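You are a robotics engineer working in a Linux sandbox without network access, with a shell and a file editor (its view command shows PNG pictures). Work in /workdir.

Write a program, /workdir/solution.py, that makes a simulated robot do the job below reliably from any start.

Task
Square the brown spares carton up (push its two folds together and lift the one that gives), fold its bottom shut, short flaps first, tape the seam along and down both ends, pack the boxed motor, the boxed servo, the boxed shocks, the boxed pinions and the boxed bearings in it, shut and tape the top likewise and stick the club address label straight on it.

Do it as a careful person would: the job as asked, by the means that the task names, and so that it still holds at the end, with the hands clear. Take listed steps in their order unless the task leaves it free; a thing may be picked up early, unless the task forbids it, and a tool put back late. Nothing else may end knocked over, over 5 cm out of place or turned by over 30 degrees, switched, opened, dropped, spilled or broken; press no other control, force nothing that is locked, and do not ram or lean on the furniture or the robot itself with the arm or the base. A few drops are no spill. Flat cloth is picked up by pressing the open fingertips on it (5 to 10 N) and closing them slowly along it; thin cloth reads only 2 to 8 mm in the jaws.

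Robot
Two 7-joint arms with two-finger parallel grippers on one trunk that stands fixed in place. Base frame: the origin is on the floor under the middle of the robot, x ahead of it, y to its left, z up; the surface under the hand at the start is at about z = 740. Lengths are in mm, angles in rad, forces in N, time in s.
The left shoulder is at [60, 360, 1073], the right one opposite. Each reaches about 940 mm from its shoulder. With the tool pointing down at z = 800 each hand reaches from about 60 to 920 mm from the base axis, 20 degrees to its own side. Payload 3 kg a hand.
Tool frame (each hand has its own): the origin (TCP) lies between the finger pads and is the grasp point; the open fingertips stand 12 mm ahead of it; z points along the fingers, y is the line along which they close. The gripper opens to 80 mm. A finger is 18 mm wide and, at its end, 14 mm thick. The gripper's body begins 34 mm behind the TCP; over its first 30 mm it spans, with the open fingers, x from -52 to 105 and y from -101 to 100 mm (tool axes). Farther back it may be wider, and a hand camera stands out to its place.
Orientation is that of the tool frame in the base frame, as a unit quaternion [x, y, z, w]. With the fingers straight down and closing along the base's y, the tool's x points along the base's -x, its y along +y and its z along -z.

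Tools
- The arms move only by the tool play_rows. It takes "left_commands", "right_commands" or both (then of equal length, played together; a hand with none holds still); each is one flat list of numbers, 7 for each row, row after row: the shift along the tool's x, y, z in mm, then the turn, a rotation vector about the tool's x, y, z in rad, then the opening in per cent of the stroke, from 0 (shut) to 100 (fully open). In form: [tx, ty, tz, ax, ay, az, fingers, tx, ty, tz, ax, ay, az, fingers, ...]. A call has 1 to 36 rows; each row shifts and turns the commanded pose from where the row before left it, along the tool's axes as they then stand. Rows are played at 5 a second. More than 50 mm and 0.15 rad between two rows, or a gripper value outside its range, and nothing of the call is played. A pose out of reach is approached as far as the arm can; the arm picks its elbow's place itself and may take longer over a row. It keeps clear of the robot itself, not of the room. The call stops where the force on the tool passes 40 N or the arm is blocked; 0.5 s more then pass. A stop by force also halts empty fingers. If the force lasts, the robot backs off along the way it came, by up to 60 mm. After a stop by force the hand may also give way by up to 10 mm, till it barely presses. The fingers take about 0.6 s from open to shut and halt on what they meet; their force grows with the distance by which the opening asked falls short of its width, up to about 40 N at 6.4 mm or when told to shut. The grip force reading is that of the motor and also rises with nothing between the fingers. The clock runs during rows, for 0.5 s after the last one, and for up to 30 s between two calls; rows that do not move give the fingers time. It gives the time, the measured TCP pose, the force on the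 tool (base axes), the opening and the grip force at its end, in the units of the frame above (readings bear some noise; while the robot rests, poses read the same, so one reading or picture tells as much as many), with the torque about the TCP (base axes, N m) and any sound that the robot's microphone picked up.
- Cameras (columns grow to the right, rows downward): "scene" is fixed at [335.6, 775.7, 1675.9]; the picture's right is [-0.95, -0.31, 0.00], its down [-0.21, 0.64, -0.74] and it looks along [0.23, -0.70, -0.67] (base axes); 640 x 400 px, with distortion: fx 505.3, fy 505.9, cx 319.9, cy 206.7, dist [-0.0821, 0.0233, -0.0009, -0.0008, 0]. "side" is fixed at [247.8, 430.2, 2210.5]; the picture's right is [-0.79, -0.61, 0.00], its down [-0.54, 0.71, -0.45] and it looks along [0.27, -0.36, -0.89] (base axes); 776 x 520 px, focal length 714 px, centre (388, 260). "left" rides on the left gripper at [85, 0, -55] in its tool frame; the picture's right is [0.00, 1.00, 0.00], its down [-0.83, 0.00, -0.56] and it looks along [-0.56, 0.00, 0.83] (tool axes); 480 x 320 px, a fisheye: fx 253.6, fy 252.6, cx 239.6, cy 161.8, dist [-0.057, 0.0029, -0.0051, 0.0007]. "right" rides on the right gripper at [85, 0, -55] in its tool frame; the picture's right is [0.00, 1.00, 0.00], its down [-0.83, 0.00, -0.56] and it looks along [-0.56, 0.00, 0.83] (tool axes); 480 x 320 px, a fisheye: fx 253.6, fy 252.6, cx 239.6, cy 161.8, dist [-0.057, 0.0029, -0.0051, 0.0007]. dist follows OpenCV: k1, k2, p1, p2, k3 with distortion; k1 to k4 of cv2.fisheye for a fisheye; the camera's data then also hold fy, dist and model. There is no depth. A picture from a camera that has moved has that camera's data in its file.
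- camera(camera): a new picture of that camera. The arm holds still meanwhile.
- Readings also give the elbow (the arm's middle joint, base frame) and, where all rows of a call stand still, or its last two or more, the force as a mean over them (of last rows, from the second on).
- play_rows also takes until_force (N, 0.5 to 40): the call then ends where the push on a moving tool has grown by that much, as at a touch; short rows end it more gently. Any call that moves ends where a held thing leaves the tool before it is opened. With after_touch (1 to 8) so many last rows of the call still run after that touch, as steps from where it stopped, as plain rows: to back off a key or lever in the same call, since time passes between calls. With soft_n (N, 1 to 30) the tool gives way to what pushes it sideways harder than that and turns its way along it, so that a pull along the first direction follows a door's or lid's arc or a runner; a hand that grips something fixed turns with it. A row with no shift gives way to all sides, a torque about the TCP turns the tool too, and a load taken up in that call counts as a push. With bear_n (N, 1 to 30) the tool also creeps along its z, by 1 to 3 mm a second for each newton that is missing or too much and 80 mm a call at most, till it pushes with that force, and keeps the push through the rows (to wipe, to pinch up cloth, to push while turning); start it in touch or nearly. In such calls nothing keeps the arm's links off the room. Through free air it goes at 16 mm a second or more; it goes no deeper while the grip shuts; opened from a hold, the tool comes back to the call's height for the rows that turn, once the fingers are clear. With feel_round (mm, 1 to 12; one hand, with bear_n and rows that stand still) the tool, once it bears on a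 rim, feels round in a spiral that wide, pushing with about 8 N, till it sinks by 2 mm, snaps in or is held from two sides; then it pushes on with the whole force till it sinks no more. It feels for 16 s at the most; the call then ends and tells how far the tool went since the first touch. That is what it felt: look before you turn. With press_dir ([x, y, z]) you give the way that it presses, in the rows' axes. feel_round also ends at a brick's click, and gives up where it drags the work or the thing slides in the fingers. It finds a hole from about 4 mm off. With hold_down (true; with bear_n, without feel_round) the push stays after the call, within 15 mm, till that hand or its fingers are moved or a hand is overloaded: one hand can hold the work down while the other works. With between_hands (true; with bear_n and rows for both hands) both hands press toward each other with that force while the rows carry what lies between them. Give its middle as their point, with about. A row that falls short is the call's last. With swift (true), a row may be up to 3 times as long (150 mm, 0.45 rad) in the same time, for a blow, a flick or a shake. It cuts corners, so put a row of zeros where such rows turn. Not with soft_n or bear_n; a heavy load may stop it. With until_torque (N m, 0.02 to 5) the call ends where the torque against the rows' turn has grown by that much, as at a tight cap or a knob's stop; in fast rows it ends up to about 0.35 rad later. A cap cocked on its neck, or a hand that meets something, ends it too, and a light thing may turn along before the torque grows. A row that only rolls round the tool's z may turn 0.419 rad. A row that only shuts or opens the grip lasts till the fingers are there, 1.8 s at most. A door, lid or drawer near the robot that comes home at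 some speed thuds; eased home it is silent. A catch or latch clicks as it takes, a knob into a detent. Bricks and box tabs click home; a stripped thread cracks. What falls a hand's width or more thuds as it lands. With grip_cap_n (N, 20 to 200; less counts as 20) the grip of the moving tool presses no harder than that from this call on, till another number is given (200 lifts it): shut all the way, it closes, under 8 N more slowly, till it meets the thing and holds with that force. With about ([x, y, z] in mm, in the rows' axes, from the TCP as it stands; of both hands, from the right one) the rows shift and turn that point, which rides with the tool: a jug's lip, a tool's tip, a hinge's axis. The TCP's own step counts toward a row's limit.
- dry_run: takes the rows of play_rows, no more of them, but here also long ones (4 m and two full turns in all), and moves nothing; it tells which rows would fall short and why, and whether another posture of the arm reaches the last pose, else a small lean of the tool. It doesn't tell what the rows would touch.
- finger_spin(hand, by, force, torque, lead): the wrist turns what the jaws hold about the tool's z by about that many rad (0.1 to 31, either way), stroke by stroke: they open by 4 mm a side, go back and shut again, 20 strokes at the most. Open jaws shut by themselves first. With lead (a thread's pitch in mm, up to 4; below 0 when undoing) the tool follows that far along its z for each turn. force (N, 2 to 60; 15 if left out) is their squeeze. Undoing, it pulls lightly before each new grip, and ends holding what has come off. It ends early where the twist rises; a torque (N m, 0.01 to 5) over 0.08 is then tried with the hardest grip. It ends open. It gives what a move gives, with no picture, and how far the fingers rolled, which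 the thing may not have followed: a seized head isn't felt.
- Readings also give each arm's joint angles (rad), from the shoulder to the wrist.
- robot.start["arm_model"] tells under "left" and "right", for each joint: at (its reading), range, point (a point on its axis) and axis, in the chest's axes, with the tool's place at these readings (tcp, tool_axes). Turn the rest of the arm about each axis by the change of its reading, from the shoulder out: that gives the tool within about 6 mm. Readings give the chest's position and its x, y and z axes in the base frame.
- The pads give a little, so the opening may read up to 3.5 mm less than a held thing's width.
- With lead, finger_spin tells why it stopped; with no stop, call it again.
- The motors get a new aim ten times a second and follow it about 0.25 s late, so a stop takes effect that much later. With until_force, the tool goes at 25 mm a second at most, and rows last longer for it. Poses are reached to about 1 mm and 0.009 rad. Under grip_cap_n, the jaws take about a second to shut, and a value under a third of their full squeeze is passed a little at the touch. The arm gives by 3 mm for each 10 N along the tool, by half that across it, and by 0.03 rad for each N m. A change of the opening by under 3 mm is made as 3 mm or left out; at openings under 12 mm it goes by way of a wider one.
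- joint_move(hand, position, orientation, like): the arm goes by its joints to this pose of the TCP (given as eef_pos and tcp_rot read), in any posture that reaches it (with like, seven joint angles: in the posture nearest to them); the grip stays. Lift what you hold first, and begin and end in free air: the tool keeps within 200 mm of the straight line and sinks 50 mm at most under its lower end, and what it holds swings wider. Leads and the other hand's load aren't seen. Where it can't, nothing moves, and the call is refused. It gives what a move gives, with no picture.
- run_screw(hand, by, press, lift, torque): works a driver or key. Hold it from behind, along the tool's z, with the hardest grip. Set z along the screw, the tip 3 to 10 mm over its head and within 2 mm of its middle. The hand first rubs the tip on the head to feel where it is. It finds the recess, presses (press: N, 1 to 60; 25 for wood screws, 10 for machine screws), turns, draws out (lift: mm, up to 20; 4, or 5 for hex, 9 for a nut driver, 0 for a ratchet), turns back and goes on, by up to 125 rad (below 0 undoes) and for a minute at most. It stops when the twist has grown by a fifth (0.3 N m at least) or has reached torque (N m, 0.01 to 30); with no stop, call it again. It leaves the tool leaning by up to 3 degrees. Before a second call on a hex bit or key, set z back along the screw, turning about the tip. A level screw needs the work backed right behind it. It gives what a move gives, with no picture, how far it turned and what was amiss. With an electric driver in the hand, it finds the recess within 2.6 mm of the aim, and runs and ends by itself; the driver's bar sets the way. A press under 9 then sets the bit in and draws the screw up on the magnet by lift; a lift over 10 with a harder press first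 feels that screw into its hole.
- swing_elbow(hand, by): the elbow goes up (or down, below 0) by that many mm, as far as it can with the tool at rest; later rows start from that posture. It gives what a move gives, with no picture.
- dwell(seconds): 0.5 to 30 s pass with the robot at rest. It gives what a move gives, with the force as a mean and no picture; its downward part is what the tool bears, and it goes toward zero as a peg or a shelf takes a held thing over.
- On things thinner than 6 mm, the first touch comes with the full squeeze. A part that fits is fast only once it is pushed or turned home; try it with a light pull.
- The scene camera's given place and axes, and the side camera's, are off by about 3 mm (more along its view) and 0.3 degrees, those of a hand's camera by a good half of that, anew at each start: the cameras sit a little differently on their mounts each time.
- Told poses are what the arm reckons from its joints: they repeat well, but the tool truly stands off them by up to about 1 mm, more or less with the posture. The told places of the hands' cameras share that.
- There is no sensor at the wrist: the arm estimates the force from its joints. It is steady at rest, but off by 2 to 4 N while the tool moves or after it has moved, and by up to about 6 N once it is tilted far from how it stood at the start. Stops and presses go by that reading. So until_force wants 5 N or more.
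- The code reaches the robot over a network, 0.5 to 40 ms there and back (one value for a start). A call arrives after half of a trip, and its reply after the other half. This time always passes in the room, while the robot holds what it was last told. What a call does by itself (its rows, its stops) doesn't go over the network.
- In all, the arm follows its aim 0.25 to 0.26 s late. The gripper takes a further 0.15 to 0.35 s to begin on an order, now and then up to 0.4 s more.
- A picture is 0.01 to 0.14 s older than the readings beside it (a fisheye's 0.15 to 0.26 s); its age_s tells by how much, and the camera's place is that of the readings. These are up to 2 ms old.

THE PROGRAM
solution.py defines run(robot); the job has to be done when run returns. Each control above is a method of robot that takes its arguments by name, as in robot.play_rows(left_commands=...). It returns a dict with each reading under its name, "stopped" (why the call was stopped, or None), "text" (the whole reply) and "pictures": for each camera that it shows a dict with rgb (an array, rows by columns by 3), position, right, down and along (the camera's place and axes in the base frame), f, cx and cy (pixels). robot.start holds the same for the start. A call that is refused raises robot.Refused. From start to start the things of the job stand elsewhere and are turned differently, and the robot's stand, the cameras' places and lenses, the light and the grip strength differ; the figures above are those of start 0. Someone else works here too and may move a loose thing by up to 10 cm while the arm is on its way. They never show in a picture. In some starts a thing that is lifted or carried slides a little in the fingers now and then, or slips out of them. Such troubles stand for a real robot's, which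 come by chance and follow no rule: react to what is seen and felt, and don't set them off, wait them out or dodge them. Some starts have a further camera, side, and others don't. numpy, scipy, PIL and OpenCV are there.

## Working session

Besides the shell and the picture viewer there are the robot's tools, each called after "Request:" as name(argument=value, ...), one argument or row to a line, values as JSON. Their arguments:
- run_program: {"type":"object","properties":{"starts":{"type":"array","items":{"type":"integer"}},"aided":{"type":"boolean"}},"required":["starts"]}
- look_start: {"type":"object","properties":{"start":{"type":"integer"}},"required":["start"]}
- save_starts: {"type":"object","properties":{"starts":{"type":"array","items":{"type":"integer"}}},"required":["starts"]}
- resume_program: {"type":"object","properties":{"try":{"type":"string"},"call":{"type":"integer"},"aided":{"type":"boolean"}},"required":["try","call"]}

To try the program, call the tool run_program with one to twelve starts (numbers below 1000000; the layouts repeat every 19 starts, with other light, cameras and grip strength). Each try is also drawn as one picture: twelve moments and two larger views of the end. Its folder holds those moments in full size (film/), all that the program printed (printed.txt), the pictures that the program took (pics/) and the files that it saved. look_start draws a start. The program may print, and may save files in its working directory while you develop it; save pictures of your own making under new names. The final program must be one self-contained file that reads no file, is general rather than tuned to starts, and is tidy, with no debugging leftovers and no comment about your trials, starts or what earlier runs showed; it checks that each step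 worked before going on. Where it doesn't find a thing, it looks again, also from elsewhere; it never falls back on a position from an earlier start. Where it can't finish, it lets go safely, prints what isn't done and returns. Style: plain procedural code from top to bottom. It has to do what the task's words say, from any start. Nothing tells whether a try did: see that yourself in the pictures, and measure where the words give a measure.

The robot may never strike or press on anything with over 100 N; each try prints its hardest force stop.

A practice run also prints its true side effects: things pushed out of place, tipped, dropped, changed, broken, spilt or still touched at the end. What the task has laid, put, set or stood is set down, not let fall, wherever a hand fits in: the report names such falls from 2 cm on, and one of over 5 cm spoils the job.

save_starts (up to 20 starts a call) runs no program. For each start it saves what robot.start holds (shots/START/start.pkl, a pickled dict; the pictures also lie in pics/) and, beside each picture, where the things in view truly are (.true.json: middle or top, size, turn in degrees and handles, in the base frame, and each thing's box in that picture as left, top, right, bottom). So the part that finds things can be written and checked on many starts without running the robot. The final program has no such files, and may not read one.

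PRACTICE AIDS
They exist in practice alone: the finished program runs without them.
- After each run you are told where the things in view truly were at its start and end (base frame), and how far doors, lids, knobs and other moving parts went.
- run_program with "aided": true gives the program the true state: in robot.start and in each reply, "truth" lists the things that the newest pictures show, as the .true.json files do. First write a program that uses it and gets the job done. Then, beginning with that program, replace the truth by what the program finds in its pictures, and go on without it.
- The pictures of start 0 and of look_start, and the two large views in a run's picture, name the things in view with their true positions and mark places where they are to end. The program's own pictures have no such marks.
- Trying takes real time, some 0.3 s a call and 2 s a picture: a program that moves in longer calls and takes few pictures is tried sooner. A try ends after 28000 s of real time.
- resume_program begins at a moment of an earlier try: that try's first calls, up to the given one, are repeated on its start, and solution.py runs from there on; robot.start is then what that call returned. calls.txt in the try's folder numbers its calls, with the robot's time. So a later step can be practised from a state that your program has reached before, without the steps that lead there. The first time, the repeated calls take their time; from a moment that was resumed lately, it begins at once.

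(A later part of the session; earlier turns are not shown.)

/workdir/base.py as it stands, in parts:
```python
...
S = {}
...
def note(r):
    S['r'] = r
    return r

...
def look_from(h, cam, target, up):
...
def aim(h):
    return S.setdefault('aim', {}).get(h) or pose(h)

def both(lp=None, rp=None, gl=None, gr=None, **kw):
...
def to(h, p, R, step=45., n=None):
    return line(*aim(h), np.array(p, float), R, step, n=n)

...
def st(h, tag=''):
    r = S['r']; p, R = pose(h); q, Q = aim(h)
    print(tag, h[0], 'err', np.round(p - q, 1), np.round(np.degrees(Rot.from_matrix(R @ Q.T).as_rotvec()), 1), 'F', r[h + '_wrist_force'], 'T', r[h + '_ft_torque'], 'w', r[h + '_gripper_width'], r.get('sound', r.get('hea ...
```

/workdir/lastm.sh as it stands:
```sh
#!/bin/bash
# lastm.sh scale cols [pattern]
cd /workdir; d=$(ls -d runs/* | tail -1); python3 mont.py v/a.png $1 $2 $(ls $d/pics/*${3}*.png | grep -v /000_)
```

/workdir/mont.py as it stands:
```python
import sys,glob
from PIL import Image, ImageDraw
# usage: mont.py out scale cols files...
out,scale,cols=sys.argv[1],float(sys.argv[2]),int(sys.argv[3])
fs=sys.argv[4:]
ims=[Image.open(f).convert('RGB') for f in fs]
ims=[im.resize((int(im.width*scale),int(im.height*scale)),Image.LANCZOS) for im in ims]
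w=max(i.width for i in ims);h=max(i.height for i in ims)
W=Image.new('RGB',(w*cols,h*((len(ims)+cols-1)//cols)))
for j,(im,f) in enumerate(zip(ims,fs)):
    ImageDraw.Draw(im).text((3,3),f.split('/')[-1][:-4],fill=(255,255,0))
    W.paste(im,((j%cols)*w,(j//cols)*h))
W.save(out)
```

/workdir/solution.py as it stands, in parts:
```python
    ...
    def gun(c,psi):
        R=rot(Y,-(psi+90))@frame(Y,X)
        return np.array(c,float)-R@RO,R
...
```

Request:
run_program(
  starts=[8],
)

```text
start 8: the program ran to its end; ended at 46 s after 33 calls; force stops 2, the hardest at 40 N; side effects: carton gun is still touched; picture: runs/011_start8/film.png
truly, at the start (base frame, mm): brown spares carton middle [549.0, -82.0, 742.0], turned -92.0 degrees; boxed motor middle [483.0, 188.0, 760.0], turned 128.0 degrees; brown spares carton inside top [504.0, -81.0, 813.0], turned -92.0 degrees; boxed servo middle [605.0, 142.0, 753.0], turned -39.0 degrees; boxed shocks middle [710.0, 103.0, 751.0], turned 34.0 degrees; boxed pinions middle [419.0, 65.0, 750.0], turned -47.0 degrees; boxed bearings middle [762.0, -72.0, 752.0], turned -163.0 degrees; club address label middle [848.0, 153.0, 815.0], turned -89.0 degrees; brown spares carton back top flap middle [630.0, -225.0, 751.0], turned to 0.0 degrees (shut 90.0, open 0.0); brown spares carton right top flap middle [625.0, -255.0, 744.0], turned to -0.0 degrees (shut 90.0, open 0.0); brown spares carton back wall middle [544.0, -222.0, 751.0], turned to 178.0 degrees (shut 90.0, open 0.0); brown spares carton right wall middle [543.0, -253.0, 744.0], turned to 2.0 degrees (shut 90.0, open 0.0); red tape gun middle [674.0, -398.0, 769.0], turned 10.0 degrees; brown spares carton front top flap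 middle [635.0, -85.0, 742.0], turned to 0.0 degrees (shut 90.0, open 0.0); brown spares carton back bottom flap middle [458.0, -219.0, 751.0], turned to 0.0 degrees (shut 90.0, open 0.0); brown spares carton left top flap middle [632.0, -55.0, 748.0], turned to 0.0 degrees (shut 90.0, open 0.0)
truly, at the end (base frame, mm): boxed motor middle [483.0, 188.0, 760.0], turned 128.0 degrees; brown spares carton inside top [505.0, -81.0, 813.0], turned -92.0 degrees; boxed servo middle [605.0, 142.0, 753.0], turned -39.0 degrees; boxed shocks middle [710.0, 103.0, 751.0], turned 34.0 degrees; boxed pinions middle [419.0, 65.0, 750.0], turned -47.0 degrees; boxed bearings middle [762.0, -72.0, 752.0], turned -163.0 degrees; club address label middle [848.0, 153.0, 815.0], turned -89.0 degrees; brown spares carton left wall middle [550.0, -52.0, 748.0], turned to 2.0 degrees (shut 90.0, open 0.0); red tape gun middle [633.0, -223.0, 838.0], turned 180.0 degrees; brown spares carton left top flap middle [633.0, -55.0, 748.0], turned to 0.0 degrees (shut 90.0, open 0.0); brown spares carton left bottom flap middle [468.0, -49.0, 748.0], turned to 0.0 degrees (shut 90.0, open 0.0); brown spares carton front top flap middle [635.0, -86.0, 742.0], turned to 0.2 degrees (shut 90.0, open 0.0); brown spares carton front bottom flap middle [463.0, -79.0, 742.0], turned to 0.2 degrees (shut 90.0, open 0.0); brown spares carton back top flap middle [630.0, -225.0, 750.0], turned to 0.5 degrees (shut 90.0, open 0.0); brown spares carton back wall middle [544.0, -222.0, 751.0], turned to 178.0 degrees (shut 90.0, open 0.0); brown spares carton right wall middle [543.0, -252.0, 744.0], turned to 2.0 degrees (shut 90.0, open 0.0)
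truly, parts that move: brown spares carton back top flap turns from 90 (shut) to 0 (open) degrees: 0 at the start, 0 to 0.6 on the way, 0.5 at the end; brown spares carton right top flap turns from 90 (shut) to 0 (open) degrees: -0 at the start, -0 to -0 on the way, -0 at the end; brown spares carton back wall turns from 90 (shut) to 0 (open) degrees: 178 at the start, 178 to 178 on the way, 178 at the end; brown spares carton right wall turns from 90 (shut) to 0 (open) degrees: 2 at the start, 2 to 2 on the way, 2 at the end; brown spares carton front top flap turns from 90 (shut) to 0 (open) degrees: 0 at the start, 0 to 0.2 on the way, 0.2 at the end; brown spares carton back bottom flap turns from 90 (shut) to 0 (open) degrees: 0 at the start, 0 to 0.4 on the way, 0.4 at the end; brown spares carton left top flap turns from 90 (shut) to 0 (open) degrees: 0 at the start, 0 to 0 on the way, 0 at the end; brown spares carton right bottom flap turns from 90 (shut) to 0 (open) degrees: -0 at the start, -0 to -0 on the way, -0 at the end
: [110.0, 338.0, 1395.1]
right_eef_pos: [635.5, -424.5, 767.8]
right_tcp_rot: [-0.088, 0.996, 0.001, -0.001]
right_wrist_force: [0.2, 1.1, 0.6]
right_mean force: [0.19, 1.13, 0.63]
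right_ft_torque: [0.07, -0.05, 0.13]
right_gripper_width: 22.0
right_grasp_force: 24.5
right_joint angles: [-0.108, 0.613, -0.003, 2.077, 0.005, 0.454, -0.291]
right_elbow: [308.0, -387.0, 1283.8]
right joints allow a turn about the tool's z of: [2.967, -4.014]
chest position: [-0.1, 0.2, 1073.0]
chest axes: [[1.0, 0.0, 0.0], [0.0, 1.0, 0.0], [0.0, 0.0, 1.0]]
up r err [-0.7 -0.5  0.3] [ 0.1  0.1 -0.1] F [-0.7, 0.9, -4.6] T [-0.11, 0.16, -0.02] w 22.0 
vert r err [ 0.2 -0.7 -0.1] [ 0.2 -0.3 -0.1] F [0.3, -2.1, -5.4] T [0.34, 0.06, -0.13] w 21.9 
[-0.246, 0.346, 0.119, 2.098, 1.447, 1.627, 0.346]
 l err [ 0.6 -0.1  2.7] [-0.1  0.1  0.1] F [-2.2, 1.8, 7.8] T [-0.03, -0.19, 0.07] w 80.0 
near r err [-0.7 -0.4  0.7] [ 0.1 -0.1 -0.3] F [-0.1, -1.5, -4.7] T [0.27, 0.03, -0.01] w 21.9 
STOP stopped in row 11 (right hand): the force on the tool changed by as much as was asked; the commanded pose now lies on the row's line, as far along as 
touch r err [0. 0. 0.] [0. 0. 0.] F [-0.1, 0.3, -5.0] T [0.6, 0.06, -0.04] w 21.9 
[ 639.88857436 -220.20017985  762.71573656]
press r err [0.6 0.1 2.1] [ 0.1 -0.3  0.4] F [-0.7, -0.7, 2.6] T [0.37, -0.24, -0.05] w 21.9 
pull r err [1.  0.3 2.4] [ 0.  -0.8  0.3] F [2.6, 0.1, 2.0] T [0.42, -0.47, 0.11] w 22.0 
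pull r err [1.8 0.  2.3] [ 0.1 -0.7  0.3] F [0.6, -1.2, 2.6] T [0.39, -0.43, -0.13] w 22.0 
pull r err [1.2 0.  2.4] [ 0.2 -0.8  0.4] F [2.4, 0.0, 3.5] T [0.47, -0.44, 0.11] w 22.0 
tilt -100 r err [-0.4 -0.4 -0.8] [-0.3  0.2  0. ] F [-1.1, -0.7, -3.4] T [0.28, 0.06, -0.1] w 22.6 
tilt -120 r err [ 0.   0.4 -1.2] [-0.1  0.1 -0.1] F [-2.1, -0.3, -2.3] T [0.15, -0.11, -0.19] w 22.4 
tilt -135 r err [ 3.  -0.1 10.2] [0.6 0.2 0.2] F [0.7, -2.3, 27.9] T [0.23, 0.61, -0.22] w 22.6 
STOP stopped in row 4 (right hand): the force on the tool passed its limit at 40 N (the readings are from after the stop); the commanded pose is now the me
tilt -145 r err [0. 0. 0.] [0. 0. 0.] F [0.1, -1.5, 3.8] T [0.35, 0.15, -0.09] w 22.2 
STOP stopped in row 5 (right hand): the force on the tool passed its limit at 40 N (the readings are from after the stop); the commanded pose is now the me
tilt -155 r err [0. 0. 0.] [0. 0. 0.] F [-0.7, -0.6, 1.4] T [0.62, 0.17, -0.03] w 22.0 
off r err [ 0.5 -0.2 -1.4] [ 0.3 -0.7 -0.2] F [1.0, -1.3, -6.0] T [0.58, -0.38, -0.07] w 21.9
```

```bash
cd /workdir; ./lastm.sh 0.95 3
```

```text
(no output)
```

View /workdir/v/a.png

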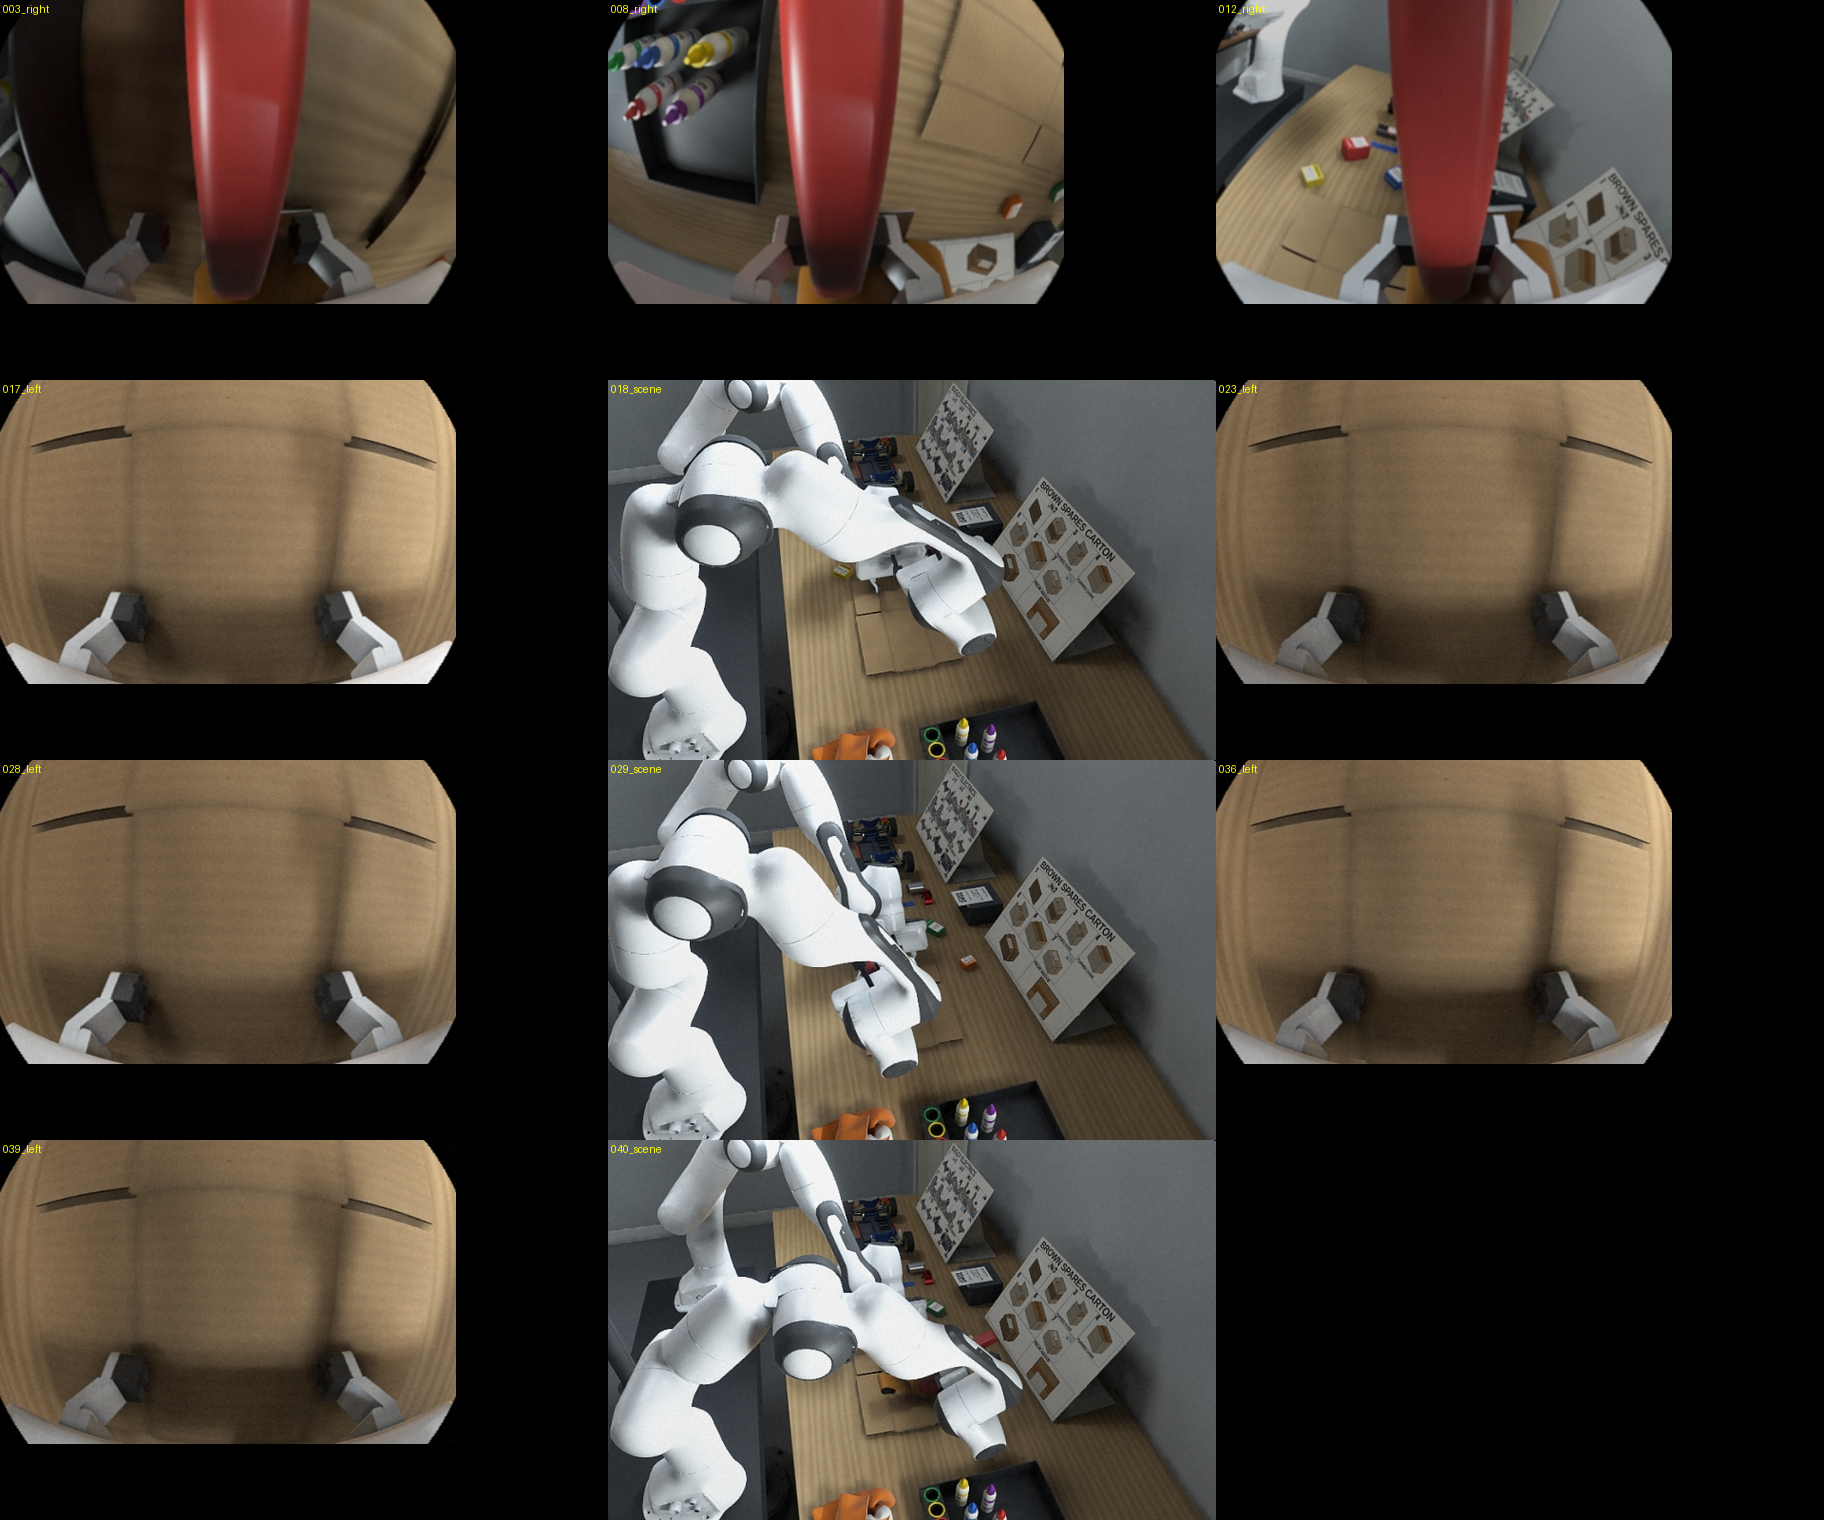

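```bash
cd /workdir; cat > exp.py <<'EOF'
def run(robot):
    S['robot'] = robot
    note(robot.start)
    p,R=aim('left')
    both(to('left',p+100*Z+60*Y,R),None,100,0)
    p,R=look_from('left',np.array([540,-20,880.]),[560,-220,790],Z)
    both(to('left',p,R),None,100,0); print(S['r']['left_eef_pos'],p)
    robot.camera(camera='left')
    p,R=aim('right')
    both(None,to('right',p+60*Z,R,10),100,0); st('right')
    robot.camera(camera='left')
EOF
cat base.py exp.py > solution.py
```

```text
(no output)
```

Request:
resume_program(
  try="011_start8",
  call=31,
)

```text
start 8: the program ran to its end; ended at 52 s after 5 calls; force stops 2, the hardest at 40 N; side effects: carton gun is still touched; spare motor box is still touched; picture: runs/012_start8/film.png
truly, at the start (base frame, mm): brown spares carton middle [549.0, -82.0, 742.0], turned -92.0 degrees; boxed motor middle [483.0, 188.0, 760.0], turned 128.0 degrees; brown spares carton inside top [504.0, -81.0, 813.0], turned -92.0 degrees; boxed servo middle [605.0, 142.0, 753.0], turned -39.0 degrees; boxed shocks middle [710.0, 103.0, 751.0], turned 34.0 degrees; boxed pinions middle [419.0, 65.0, 750.0], turned -47.0 degrees; boxed bearings middle [762.0, -72.0, 752.0], turned -163.0 degrees; club address label middle [848.0, 153.0, 815.0], turned -89.0 degrees; brown spares carton back top flap middle [630.0, -225.0, 751.0], turned to 0.0 degrees (shut 90.0, open 0.0); brown spares carton right top flap middle [625.0, -255.0, 744.0], turned to -0.0 degrees (shut 90.0, open 0.0); brown spares carton back wall middle [544.0, -222.0, 751.0], turned to 178.0 degrees (shut 90.0, open 0.0); brown spares carton right wall middle [543.0, -253.0, 744.0], turned to 2.0 degrees (shut 90.0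, open 0.0); red tape gun middle [674.0, -398.0, 769.0], turned 10.0 degrees; brown spares carton front top flap middle [635.0, -85.0, 742.0], turned to 0.0 degrees (shut 90.0, open 0.0); brown spares carton back bottom flap middle [458.0, -219.0, 751.0], turned to 0.0 degrees (shut 90.0, open 0.0); brown spares carton left top flap middle [632.0, -55.0, 748.0], turned to 0.0 degrees (shut 90.0, open 0.0)
truly, at the end (base frame, mm): boxed motor middle [484.0, 187.0, 761.0], turned 128.0 degrees; brown spares carton inside top [505.0, -81.0, 813.0], turned -92.0 degrees; boxed servo middle [605.0, 142.0, 753.0], turned -39.0 degrees; boxed shocks middle [710.0, 103.0, 751.0], turned 34.0 degrees; boxed pinions middle [419.0, 65.0, 750.0], turned -47.0 degrees; boxed bearings middle [762.0, -72.0, 752.0], turned -163.0 degrees; club address label middle [848.0, 153.0, 815.0], turned -89.0 degrees; red tape gun middle [632.0, -223.0, 899.0], turned 180.0 degrees; brown spares carton left wall middle [550.0, -52.0, 748.0], turned to 2.0 degrees (shut 90.0, open 0.0); brown spares carton left top flap middle [633.0, -55.0, 748.0], turned to 0.0 degrees (shut 90.0, open 0.0); brown spares carton left bottom flap middle [468.0, -49.0, 748.0], turned to 0.0 degrees (shut 90.0, open 0.0); brown spares carton front top flap middle [635.0, -86.0, 742.0], turned to 0.2 degrees (shut 90.0, open 0.0); brown spares carton front bottom flap middle [463.0, -79.0, 742.0], turned to 0.2 degrees (shut 90.0, open 0.0); brown spares carton back wall middle [544.0, -222.0, 751.0], turned to 178.0 degrees (shut 90.0, open 0.0); brown spares carton back top flap middle [630.0, -225.0, 750.0], turned to 0.5 degrees (shut 90.0, open 0.0); brown spares carton back bottom flap middle [458.0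, -219.0, 750.0], turned to 0.5 degrees (shut 90.0, open 0.0)
truly, parts that move: brown spares carton back top flap turns from 90 (shut) to 0 (open) degrees: 0 at the start, 0 to 0.6 on the way, 0.5 at the end; brown spares carton right top flap turns from 90 (shut) to 0 (open) degrees: -0 at the start, -0 to -0 on the way, -0 at the end; brown spares carton back wall turns from 90 (shut) to 0 (open) degrees: 178 at the start, 178 to 178 on the way, 178 at the end; brown spares carton right wall turns from 90 (shut) to 0 (open) degrees: 2 at the start, 2 to 2 on the way, 2 at the end; brown spares carton front top flap turns from 90 (shut) to 0 (open) degrees: 0 at the start, 0 to 0.2 on the way, 0.2 at the end; brown spares carton back bottom flap turns from 90 (shut) to 0 (open) degrees: 0 at the start, 0 to 0.5 on the way, 0.5 at the end; brown spares carton left top flap turns from 90 (shut) to 0 (open) degrees: 0 at the start, 0 to 0 on the way, 0 at the end; brown spares carton right bottom flap turns from 90 (shut) to 0 (open) degrees: -0 at the start, -0 to -0 on the way, -0 at the end
STOP stopped in row 10 (left hand): the arm was blocked (hand on something outside); the commanded pose is now the measured one
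[550.6, -76.5, 817.2] [546.86779338 -88.67793376 805.93128306]
 r err [ 0.1 -0.6  0.2] [0. 0. 0.] F [-0.2, 0.5, -5.1] T [0.34, -0.26, -0.21] w 21.9
```

```bash
cd /workdir; d=$(ls -d runs/* | tail -1); ls $d/pics/*.png; python3 mont.py v/a.png 1.6 2 $(ls $d/pics/*.png | tail -2)
```

```text
runs/012_start8/pics/043_left.png
runs/012_start8/pics/046_left.png
```

View /workdir/v/a.png

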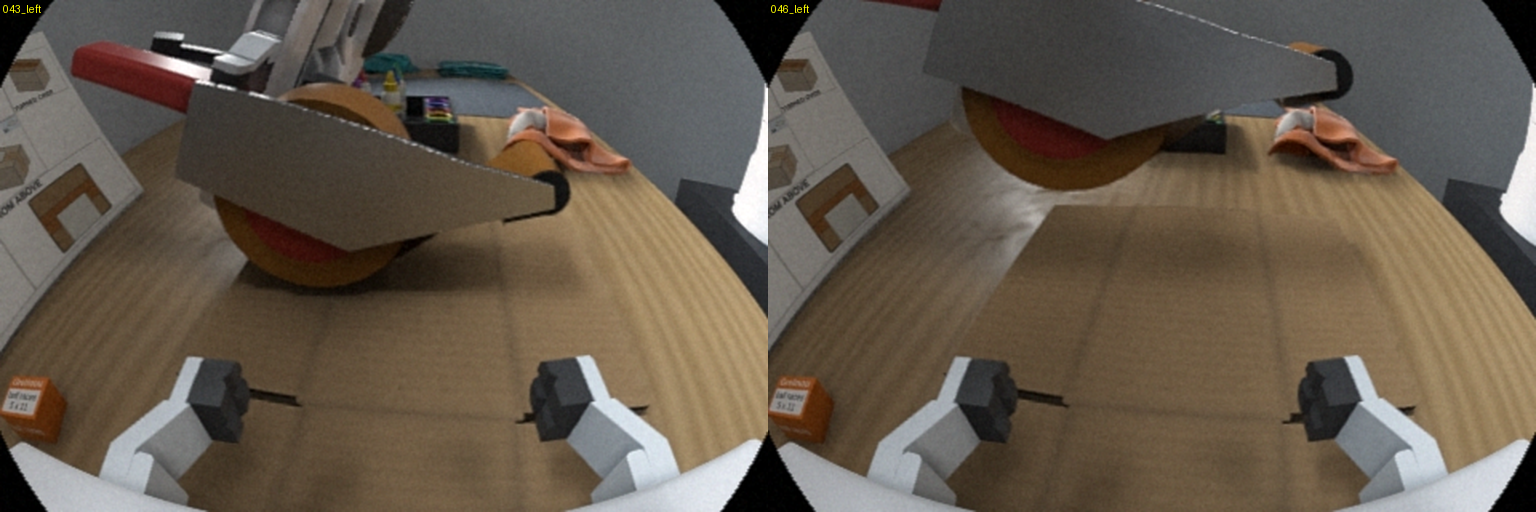

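```bash
cd /workdir
cat > base.py <<'EOF'
import numpy as np
import cv2
from scipy.spatial.transform import Rotation as Rot

X, Y, Z = np.eye(3)
TABLE = 740.0
HANDS = ('left', 'right')
SIDE = {'left': 1, 'right': -1}
S = {}


class Failed(Exception):
    pass


def unit(v):
    v = np.asarray(v, float)
    return v / np.linalg.norm(v)


def rot(axis, deg):
    return Rot.from_rotvec(unit(axis) * np.radians(deg)).as_matrix()


def sin(deg):
    return np.sin(np.radians(deg))


def cos(deg):
    return np.cos(np.radians(deg))


def heading(deg):
    return np.array([cos(deg), sin(deg), 0.0])


def wrap(deg, period=360.0):
    return (deg + period / 2) % period - period / 2


def tool(z, x):
    """Tool axes with the fingers along z and the camera toward x."""
    z = unit(z)
    x = unit(np.asarray(x, float) - z * np.dot(x, z))
    return np.column_stack([x, np.cross(z, x), z])


def at(point, R, offset):
    """The pose that puts the tool's point `offset` on `point`."""
    return np.asarray(point, float) - R @ np.asarray(offset, float), R


DOWN = tool(-Z, -X)


def begin(robot):
    S.update(robot=robot, read=robot.start, aim={}, grip={})
    for hand in HANDS:
        S['aim'][hand] = pose(hand)
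        S['grip'][hand] = min(80.0, width(hand))


def pose(hand):
    r = S['read']
    return np.array(r[hand + '_eef_pos'], float), Rot.from_quat(r[hand + '_tcp_rot']).as_matrix()


def aim(hand):
    return S['aim'][hand]


def width(hand):
    return S['read'][hand + '_gripper_width']


def force(hand):
    return np.array(S['read'][hand + '_wrist_force'], float)


def between(a, b, share):
    turn = Rot.from_matrix(a[1].T @ b[1]).as_rotvec()
    return a[0] + (b[0] - a[0]) * share, a[1] @ Rot.from_rotvec(turn * share).as_matrix()


def gap(a, b):
    return np.linalg.norm(b[0] - a[0]), Rot.from_matrix(a[1].T @ b[1]).magnitude()


def move(left=None, right=None, speed=220.0, spin=0.7, **options):
    """Take the hands through their poses, in step with each other, on straight lines."""
    paths = {h: ([p] if isinstance(p, tuple) else list(p)) for h, p in zip(HANDS, (left, right)) if p is not None}
    legs = max(len(p) for p in paths.values())
    paths = {h: [aim(h)] + p + [p[-1]] * (legs - len(p)) for h, p in paths.items()}
    times = [0.0]
    for k in range(legs):
        gaps = [gap(p[k], p[k + 1]) for p in paths.values()]
        times.append(times[-1] + max(max(d / speed, a / spin, 1e-4) for d, a in gaps))
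    count = max(1, int(np.ceil(times[-1] * 5)))
    marks = np.interp(np.linspace(0, times[-1], count + 1)[1:], times, np.arange(legs + 1))
    dense = {h: [between(p[min(int(m), legs - 1)], p[min(int(m), legs - 1) + 1], m - min(int(m), legs - 1))
                 for m in marks] for h, p in paths.items()}
    return play(dense, **options)


def play(dense, **options):
    """Play poses row by row. Returns why the robot stopped, or None."""
    count = len(next(iter(dense.values())))
    size = int(np.ceil(count / np.ceil(count / 36)))
    for first in range(0, count, size):
        commands = {}
        for hand, path in dense.items():
            p, R = aim(hand)
            rows = []
            for q, Q in path[first:first + size]:
                rows += [*(R.T @ (q - p)), *Rot.from_matrix(R.T @ Q).as_rotvec(), S['grip'][hand] / 0.8]
                p, R = q, Q
            commands[hand + '_commands'] = [float(v) for v in rows]
            S['aim'][hand] = p, R
        S['read'] = S['robot'].play_rows(**commands, **options)
        odd = [l for l in S['read']['text'].split('\n') if not l.startswith(('clock', 'left_', 'right_', 'chest', 'left joints', 'right joints'))]
        if odd and not options.get('until_force'): print('  !!', ' | '.join(odd)[:300])
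        if S['read']['stopped']:
            for hand in dense:
                S['aim'][hand] = pose(hand)
            return S['read']['stopped']
    return None


def go(hand, target, **options):
    return move(**{hand: target}, **options)


def shifted(hand, by):
    return aim(hand)[0] + by, aim(hand)[1]


def jaws(left=None, right=None):
    """Set the openings in mm and wait for the fingers."""
    asked = {h: w for h, w in zip(HANDS, (left, right)) if w is not None}
    S['grip'].update(asked)
    play({h: [aim(h)] * 4 for h in asked})


def swing(hand, target, like=None):
    """Go to a pose by the joints."""
    extra = {} if like is None else {'like': [float(q) for q in like]}
    S['read'] = S['robot'].joint_move(hand=hand, position=[float(v) for v in target[0]],
                                      orientation=[float(v) for v in Rot.from_matrix(target[1]).as_quat()], **extra)
    S['aim'][hand] = pose(hand) if S['read']['stopped'] else target
    if S['read']['stopped']: print('  !! swing', S['read']['stopped'])


def camera_pose(eye, target, top):
    """The tool pose that puts the hand's camera at `eye`, looking at `target`, the picture's top toward `top`."""
    along = unit(np.asarray(target, float) - eye)
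    down = unit(-np.asarray(top, float) + along * np.dot(top, along))
    R = tool(0.827 * along - 0.562 * down, -0.562 * along - 0.827 * down)
    return at(eye, R, [85, 0, -55])


# ---- dev
def show(tag=''):
    r = S['read']
    out = [tag]
    for t in r.get('truth', []):
        n = t['name']
        if 'carton' in n and 'leaflet' not in n:
            n = n.replace('brown spares carton', '').strip()
            if 'now' in t:
                out.append(''.join(w[0] for w in n.replace('back', 'K').split()) + '=%d' % round(t['now']))
            elif not n:
                out.append('C%s y%d t%d' % ([int(x) for x in t['centre']], t['yaw'], t['tilt']))
            elif n == 'inside':
                out.append('I%s y%d' % ([int(x) for x in t['top']], t['yaw']))
    print(out[0], ' '.join(sorted(out[1:])), '| L', np.round(force('left')).astype(int), 'R', np.round(force('right')).astype(int))


def joints(tag=''):
    print(tag, [np.round(S['read'][h + '_joint angles'], 1).tolist() for h in HANDS], [np.round(pose(h)[0] - aim(h)[0]).tolist() for h in HANDS])


def snap(*cams):
    for c in cams:
        S['robot'].camera(camera=c)

EOF
cat > steps.py <<'EOF'

CORNER = [-9, 0, 12]


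def square_up(base, u):
    """base: the middle of the lower long wall on the table; u: from the fixed fold to the one that gives."""
    hinge = base + 100 * u + 4 * Z

    def stay(t):
        lean = np.interp(t, [0, 35, 75], [10, 10, 24])
        R = tool(-Z * cos(lean) + u * sin(lean), -u)
        squeeze = np.interp(t, [0, 15, 35], [6, 6, 1])
        return at(base + (-100 + squeeze - 4 * sin(t) * (t > 50)) * u + (0.5 + 18 * sin(lean)) * Z, R, CORNER)

    def give(t):
        R = tool(-Z * cos(10) - u * sin(10), u)
        squeeze = np.interp(t, [0, 15, 35, 80], [6, 6, 2, 0])
        sink = np.interp(t, [0, 30, 70, 95, 130], [-0.5, 0, 3, 3, 0])
        return at(hinge + (140 - sink) * (cos(t) * u + sin(t) * Z) - squeeze * u + 0.5 * Z, R, CORNER)

    a, b = stay(2), give(2)
    S['grip'].update(left=48, right=48)
    move((a[0] - 13 * u + 90 * Z, a[1]), (b[0] + 13 * u + 90 * Z, b[1]))
    move((a[0] - 13 * u, a[1]), (b[0] + 13 * u, b[1]), speed=100)
    move(a, b, speed=15); show('squeezed')
    ts = np.arange(2, 21, 2)
    move([stay(t) for t in ts], [give(t) for t in ts], speed=20); show('20')
    ts = np.arange(20, 79, 2)
    move([stay(t) for t in ts], [give(t) for t in ts], speed=45); show('78')
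    move(shifted('left', -110 * u + 30 * Z), speed=120); show('free')
    move(right=[give(t) for t in np.arange(78, 129, 2)], speed=45); show('128')
    move(right=[give(t) for t in np.arange(128, 91, -2)], speed=60); show('92')
    move(right=shifted('right', 15 * u + 40 * Z), speed=60); show('done')


def flip(middle, e, half, turn, end, tilts, roll0=0):
    """Squeeze the carton between both hands along e (from the right hand to the left one) and roll it about e."""
    def poses(share, reach, lift=True):
        angle = turn * share
        tilt = np.interp(share, np.linspace(0, 1, len(tilts)), tilts)
        x = rot(e, roll0 + angle) @ Z
        c = middle + (end - middle) * share
        out = []
        for hand in HANDS:
            inward = -SIDE[hand] * e
            R = tool(inward * cos(tilt) - x * sin(tilt), x)
            out.append((c - inward * (reach + 12 * cos(tilt) + 9 * abs(sin(tilt))) + x * 12 * sin(tilt), R))
        return out
    return poses
EOF
cat > exp.py <<'EOF'
def run(robot):
    begin(robot)
    base = np.array([549,-82,740.]); u = heading(-92); v = np.cross(Z,u)
    square_up(base, u); joints()
    snap('side')
    mid = base + 74*Z; e = -u
    end = np.array([540,-80,740+122.5])
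    P = flip(mid, e, 104, 90, end, [25,0])
    def up(ps,d): return [(p+d*Z,R) for p,R in ps]
    S['grip'].update(left=40,right=40)
    move(*up(P(0,130),120)); joints()
    move(*P(0,125),speed=120); joints(); snap('side')
    move(*P(0,100.5),speed=30); show('grip')
    ss=np.linspace(0,1,19)
    path=[up(P(s,100.5),np.interp(s,[0,.3,.6,1],[30,60,50,15])) for s in ss]
    move([p[0] for p in path],[p[1] for p in path],speed=80,spin=.5); show('turned'); joints(); snap('side')
    move(*P(1,100.5),speed=30); show('down')
    move(*P(1,125),speed=60); show('off'); snap('side')
EOF
cat > mk.sh <<'EOF'
#!/bin/bash
cd /workdir; cat base.py steps.py exp.py > solution.py; python3 -m py_compile solution.py
EOF
chmod +x mk.sh; ./mk.sh
```

```text
(no output)
```

Request:
run_program(
  starts=[8],
  aided=true,
)

```text
start 8: the program ran to its end; ended at 36 s after 19 calls; force stops 0; side effects: spares carton back is still touched; picture: runs/013_start8/film.png
truly, at the start (base frame, mm): brown spares carton middle [549.0, -82.0, 742.0], turned -92.0 degrees; boxed motor middle [483.0, 188.0, 760.0], turned 128.0 degrees; brown spares carton inside top [504.0, -81.0, 813.0], turned -92.0 degrees; boxed servo middle [605.0, 142.0, 753.0], turned -39.0 degrees; boxed shocks middle [710.0, 103.0, 751.0], turned 34.0 degrees; boxed pinions middle [419.0, 65.0, 750.0], turned -47.0 degrees; boxed bearings middle [762.0, -72.0, 752.0], turned -163.0 degrees; club address label middle [848.0, 153.0, 815.0], turned -89.0 degrees; brown spares carton back top flap middle [630.0, -225.0, 751.0], turned to 0.0 degrees (shut 90.0, open 0.0); brown spares carton right top flap middle [625.0, -255.0, 744.0], turned to -0.0 degrees (shut 90.0, open 0.0); brown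 spares carton back wall middle [544.0, -222.0, 751.0], turned to 178.0 degrees (shut 90.0, open 0.0); brown spares carton right wall middle [543.0, -253.0, 744.0], turned to 2.0 degrees (shut 90.0, open 0.0); red tape gun middle [674.0, -398.0, 769.0], turned 10.0 degrees; brown spares carton front top flap middle [635.0, -85.0, 742.0], turned to 0.0 degrees (shut 90.0, open 0.0); brown spares carton back bottom flap middle [458.0, -219.0, 751.0], turned to 0.0 degrees (shut 90.0, open 0.0); brown spares carton left top flap middle [632.0, -55.0, 748.0], turned to 0.0 degrees (shut 90.0, open 0.0)
truly, at the end (base frame, mm): brown spares carton middle [561.0, -26.0, 749.0], turned -96.0 degrees; boxed motor middle [483.0, 188.0, 760.0], turned 128.0 degrees; brown spares carton inside top [516.0, -26.0, 820.0], turned -96.0 degrees; boxed servo middle [610.0, 155.0, 753.0], turned -43.0 degrees; boxed shocks middle [710.0, 103.0, 751.0], turned 34.0 degrees; boxed pinions middle [411.0, 76.0, 750.0], turned -35.0 degrees; boxed bearings middle [762.0, -72.0, 752.0], turned -163.0 degrees; club address label middle [848.0, 153.0, 815.0], turned -89.0 degrees; brown spares carton back wall middle [546.0, -164.0, 768.0], turned to 169.7 degrees (shut 90.0, open 0.0); brown spares carton left wall middle [564.0, 4.0, 767.0], turned to 10.3 degrees (shut 90.0, open 0.0); brown spares carton left bottom flap middle [482.0, 13.0, 767.0], turned to 0.1 degrees (shut 90.0, open 0.0); brown spares carton back bottom flap middle [460.0, -155.0, 768.0], turned to 0.0 degrees (shut 90.0, open 0.0); brown spares carton right bottom flap middle [461.0, -186.0, 749.0], turned to -0.0 degrees (shut 90.0, open 0.0); brown spares carton back top flap middle [632.0, -173.0, 768.0],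 turned to 0.0 degrees (shut 90.0, open 0.0); brown spares carton front bottom flap middle [475.0, -16.0, 749.0], turned to 0.2 degrees (shut 90.0, open 0.0); brown spares carton left top flap middle [646.0, -4.0, 767.0], turned to 0.0 degrees (shut 90.0, open 0.0)
truly, parts that move: brown spares carton back top flap turns from 90 (shut) to 0 (open) degrees: 0 at the start, 0 to 0 on the way, 0 at the end; brown spares carton right top flap turns from 90 (shut) to 0 (open) degrees: -0 at the start, -0 to -0 on the way, -0 at the end; brown spares carton back wall turns from 90 (shut) to 0 (open) degrees: 178 at the start, 101.2 to 178 on the way, 169.7 at the end; brown spares carton right wall turns from 90 (shut) to 0 (open) degrees: 2 at the start, 2 to 78.9 on the way, 10.3 at the end; brown spares carton front top flap turns from 90 (shut) to 0 (open) degrees: 0 at the start, 0 to 0 on the way, 0 at the end; brown spares carton back bottom flap turns from 90 (shut) to 0 (open) degrees: 0 at the start, 0 to 0 on the way, 0 at the end; brown spares carton left top flap turns from 90 (shut) to 0 (open) degrees: 0 at the start, 0 to 0 on the way, 0 at the end; brown spares carton left wall turns from 90 (shut) to 0 (open) degrees: 2 at the start, 2 to 78.9 on the way, 10.3 at the end
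squeezed C[549, -82, 742] y-92 t0 I[505, -81, 813] y-92 Ktf=0 Kw=178 lbf=0 ltf=0 lw=2 rbf=0 rtf=0 rw=2 | L [-1 13  3] R [  0 -15   0]
20 C[550, -83, 742] y-92 t0 I[505, -81, 813] y-92 Ktf=0 Kw=160 lbf=0 ltf=0 lw=20 rbf=0 rtf=0 rw=20 | L [ 1 10  2] R [  0 -11   1]
78 C[549, -82, 745] y-92 t2 I[505, -82, 816] y-92 Ktf=0 Kw=101 lbf=0 ltf=0 lw=79 rbf=0 rtf=0 rw=79 | L [1 5 0] R [-1 -6  2]
free C[555, -29, 742] y-91 t0 I[510, -28, 813] y-91 Kbf=0 Ktf=0 Kw=153 lw=27 rbf=0 rtf=0 rw=27 | L [-1  0  1] R [0 0 1]
128 C[555, -29, 742] y-91 t0 I[510, -28, 813] y-91 Kbf=0 Ktf=0 Kw=153 lw=27 rbf=0 rtf=0 rw=27 | L [0 0 1] R [ 0 -1  0]
92 C[555, -29, 742] y-91 t0 I[510, -28, 813] y-91 Kbf=0 Ktf=0 Kw=153 lw=27 rbf=0 rtf=0 rw=27 | L [0 0 1] R [0 2 0]
done C[555, -29, 742] y-91 t0 I[510, -28, 813] y-91 Kbf=0 Ktf=0 Kw=153 lbf=0 ltf=0 lw=27 rw=27 | L [0 0 2] R [1 2 0]
 [[-0.4, 0.6, 0.7, 2.3, 0.1, 0.2, -1.5], [-0.0, 0.1, 0.3, 2.4, 0.2, 0.6, -1.4]] [[0.0, -1.0, -0.0], [-0.0, -0.0, -0.0]]
 [[-0.3, 0.4, 0.6, 2.2, 1.4, 0.9, 0.7], [-0.2, 0.2, 0.1, 2.3, 1.3, 1.2, 0.6]] [[-0.0, -0.0, 1.0], [-0.0, 0.0, 0.0]]
 [[-0.2, 0.7, 0.6, 2.1, 1.4, 0.8, 0.5], [-0.2, 0.5, 0.1, 2.3, 1.4, 1.1, 0.4]] [[-0.0, -1.0, -0.0], [0.0, 0.0, 1.0]]
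grip C[555, -27, 742] y-91 t0 I[511, -26, 813] y-91 Kbf=0 Kw=156 lbf=0 ltf=0 lw=24 rbf=0 rtf=0 rw=24 | L [ 0 -1  2] R [ 0 -2 -1]
turned C[561, -26, 749] y-96 t4 I[516, -26, 820] y-96 Kbf=0 Ktf=0 Kw=164 lbf=0 ltf=0 lw=16 rbf=0 rw=16 | L [0 0 2] R [ 1 -1  0]
 [[-0.3, 0.7, 0.6, 2.1, 1.5, 1.2, 1.9], [-0.2, 0.6, 0.1, 2.2, 1.5, 1.5, 1.9]] [[-0.0, -0.0, 0.0], [-0.0, 0.0, 0.0]]
down C[561, -26, 750] y-96 t4 I[516, -26, 821] y-96 Kbf=0 Ktf=0 Kw=170 fbf=0 lbf=0 lw=10 rbf=0 rw=10 | L [0 0 2] R [1 0 0]
off C[561, -26, 749] y-96 t4 I[516, -26, 820] y-96 Kbf=0 Ktf=0 Kw=170 lbf=0 lw=10 rbf=0 rtf=0 rw=10 | L [ 0 -1  1] R [-1  0  0]
```

```bash
cd /workdir; cat $(ls -d runs/* | tail -1)/printed.txt | head -8; ./lastm.sh 0.8 2
```

```text
squeezed C[549, -82, 742] y-92 t0 I[505, -81, 813] y-92 Ktf=0 Kw=178 lbf=0 ltf=0 lw=2 rbf=0 rtf=0 rw=2 | L [-1 13  3] R [  0 -15   0]
20 C[550, -83, 742] y-92 t0 I[505, -81, 813] y-92 Ktf=0 Kw=160 lbf=0 ltf=0 lw=20 rbf=0 rtf=0 rw=20 | L [ 1 10  2] R [  0 -11   1]
78 C[549, -82, 745] y-92 t2 I[505, -82, 816] y-92 Ktf=0 Kw=101 lbf=0 ltf=0 lw=79 rbf=0 rtf=0 rw=79 | L [1 5 0] R [-1 -6  2]
free C[555, -29, 742] y-91 t0 I[510, -28, 813] y-91 Kbf=0 Ktf=0 Kw=153 lw=27 rbf=0 rtf=0 rw=27 | L [-1  0  1] R [0 0 1]
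128 C[555, -29, 742] y-91 t0 I[510, -28, 813] y-91 Kbf=0 Ktf=0 Kw=153 lw=27 rbf=0 rtf=0 rw=27 | L [0 0 1] R [ 0 -1  0]
92 C[555, -29, 742] y-91 t0 I[510, -28, 813] y-91 Kbf=0 Ktf=0 Kw=153 lw=27 rbf=0 rtf=0 rw=27 | L [0 0 1] R [0 2 0]
done C[555, -29, 742] y-91 t0 I[510, -28, 813] y-91 Kbf=0 Ktf=0 Kw=153 lbf=0 ltf=0 lw=27 rw=27 | L [0 0 2] R [1 2 0]
 [[-0.4, 0.6, 0.7, 2.3, 0.1, 0.2, -1.5], [-0.0, 0.1, 0.3, 2.4, 0.2, 0.6, -1.4]] [[0.0, -1.0, -0.0], [-0.0, -0.0, -0.0]]
```

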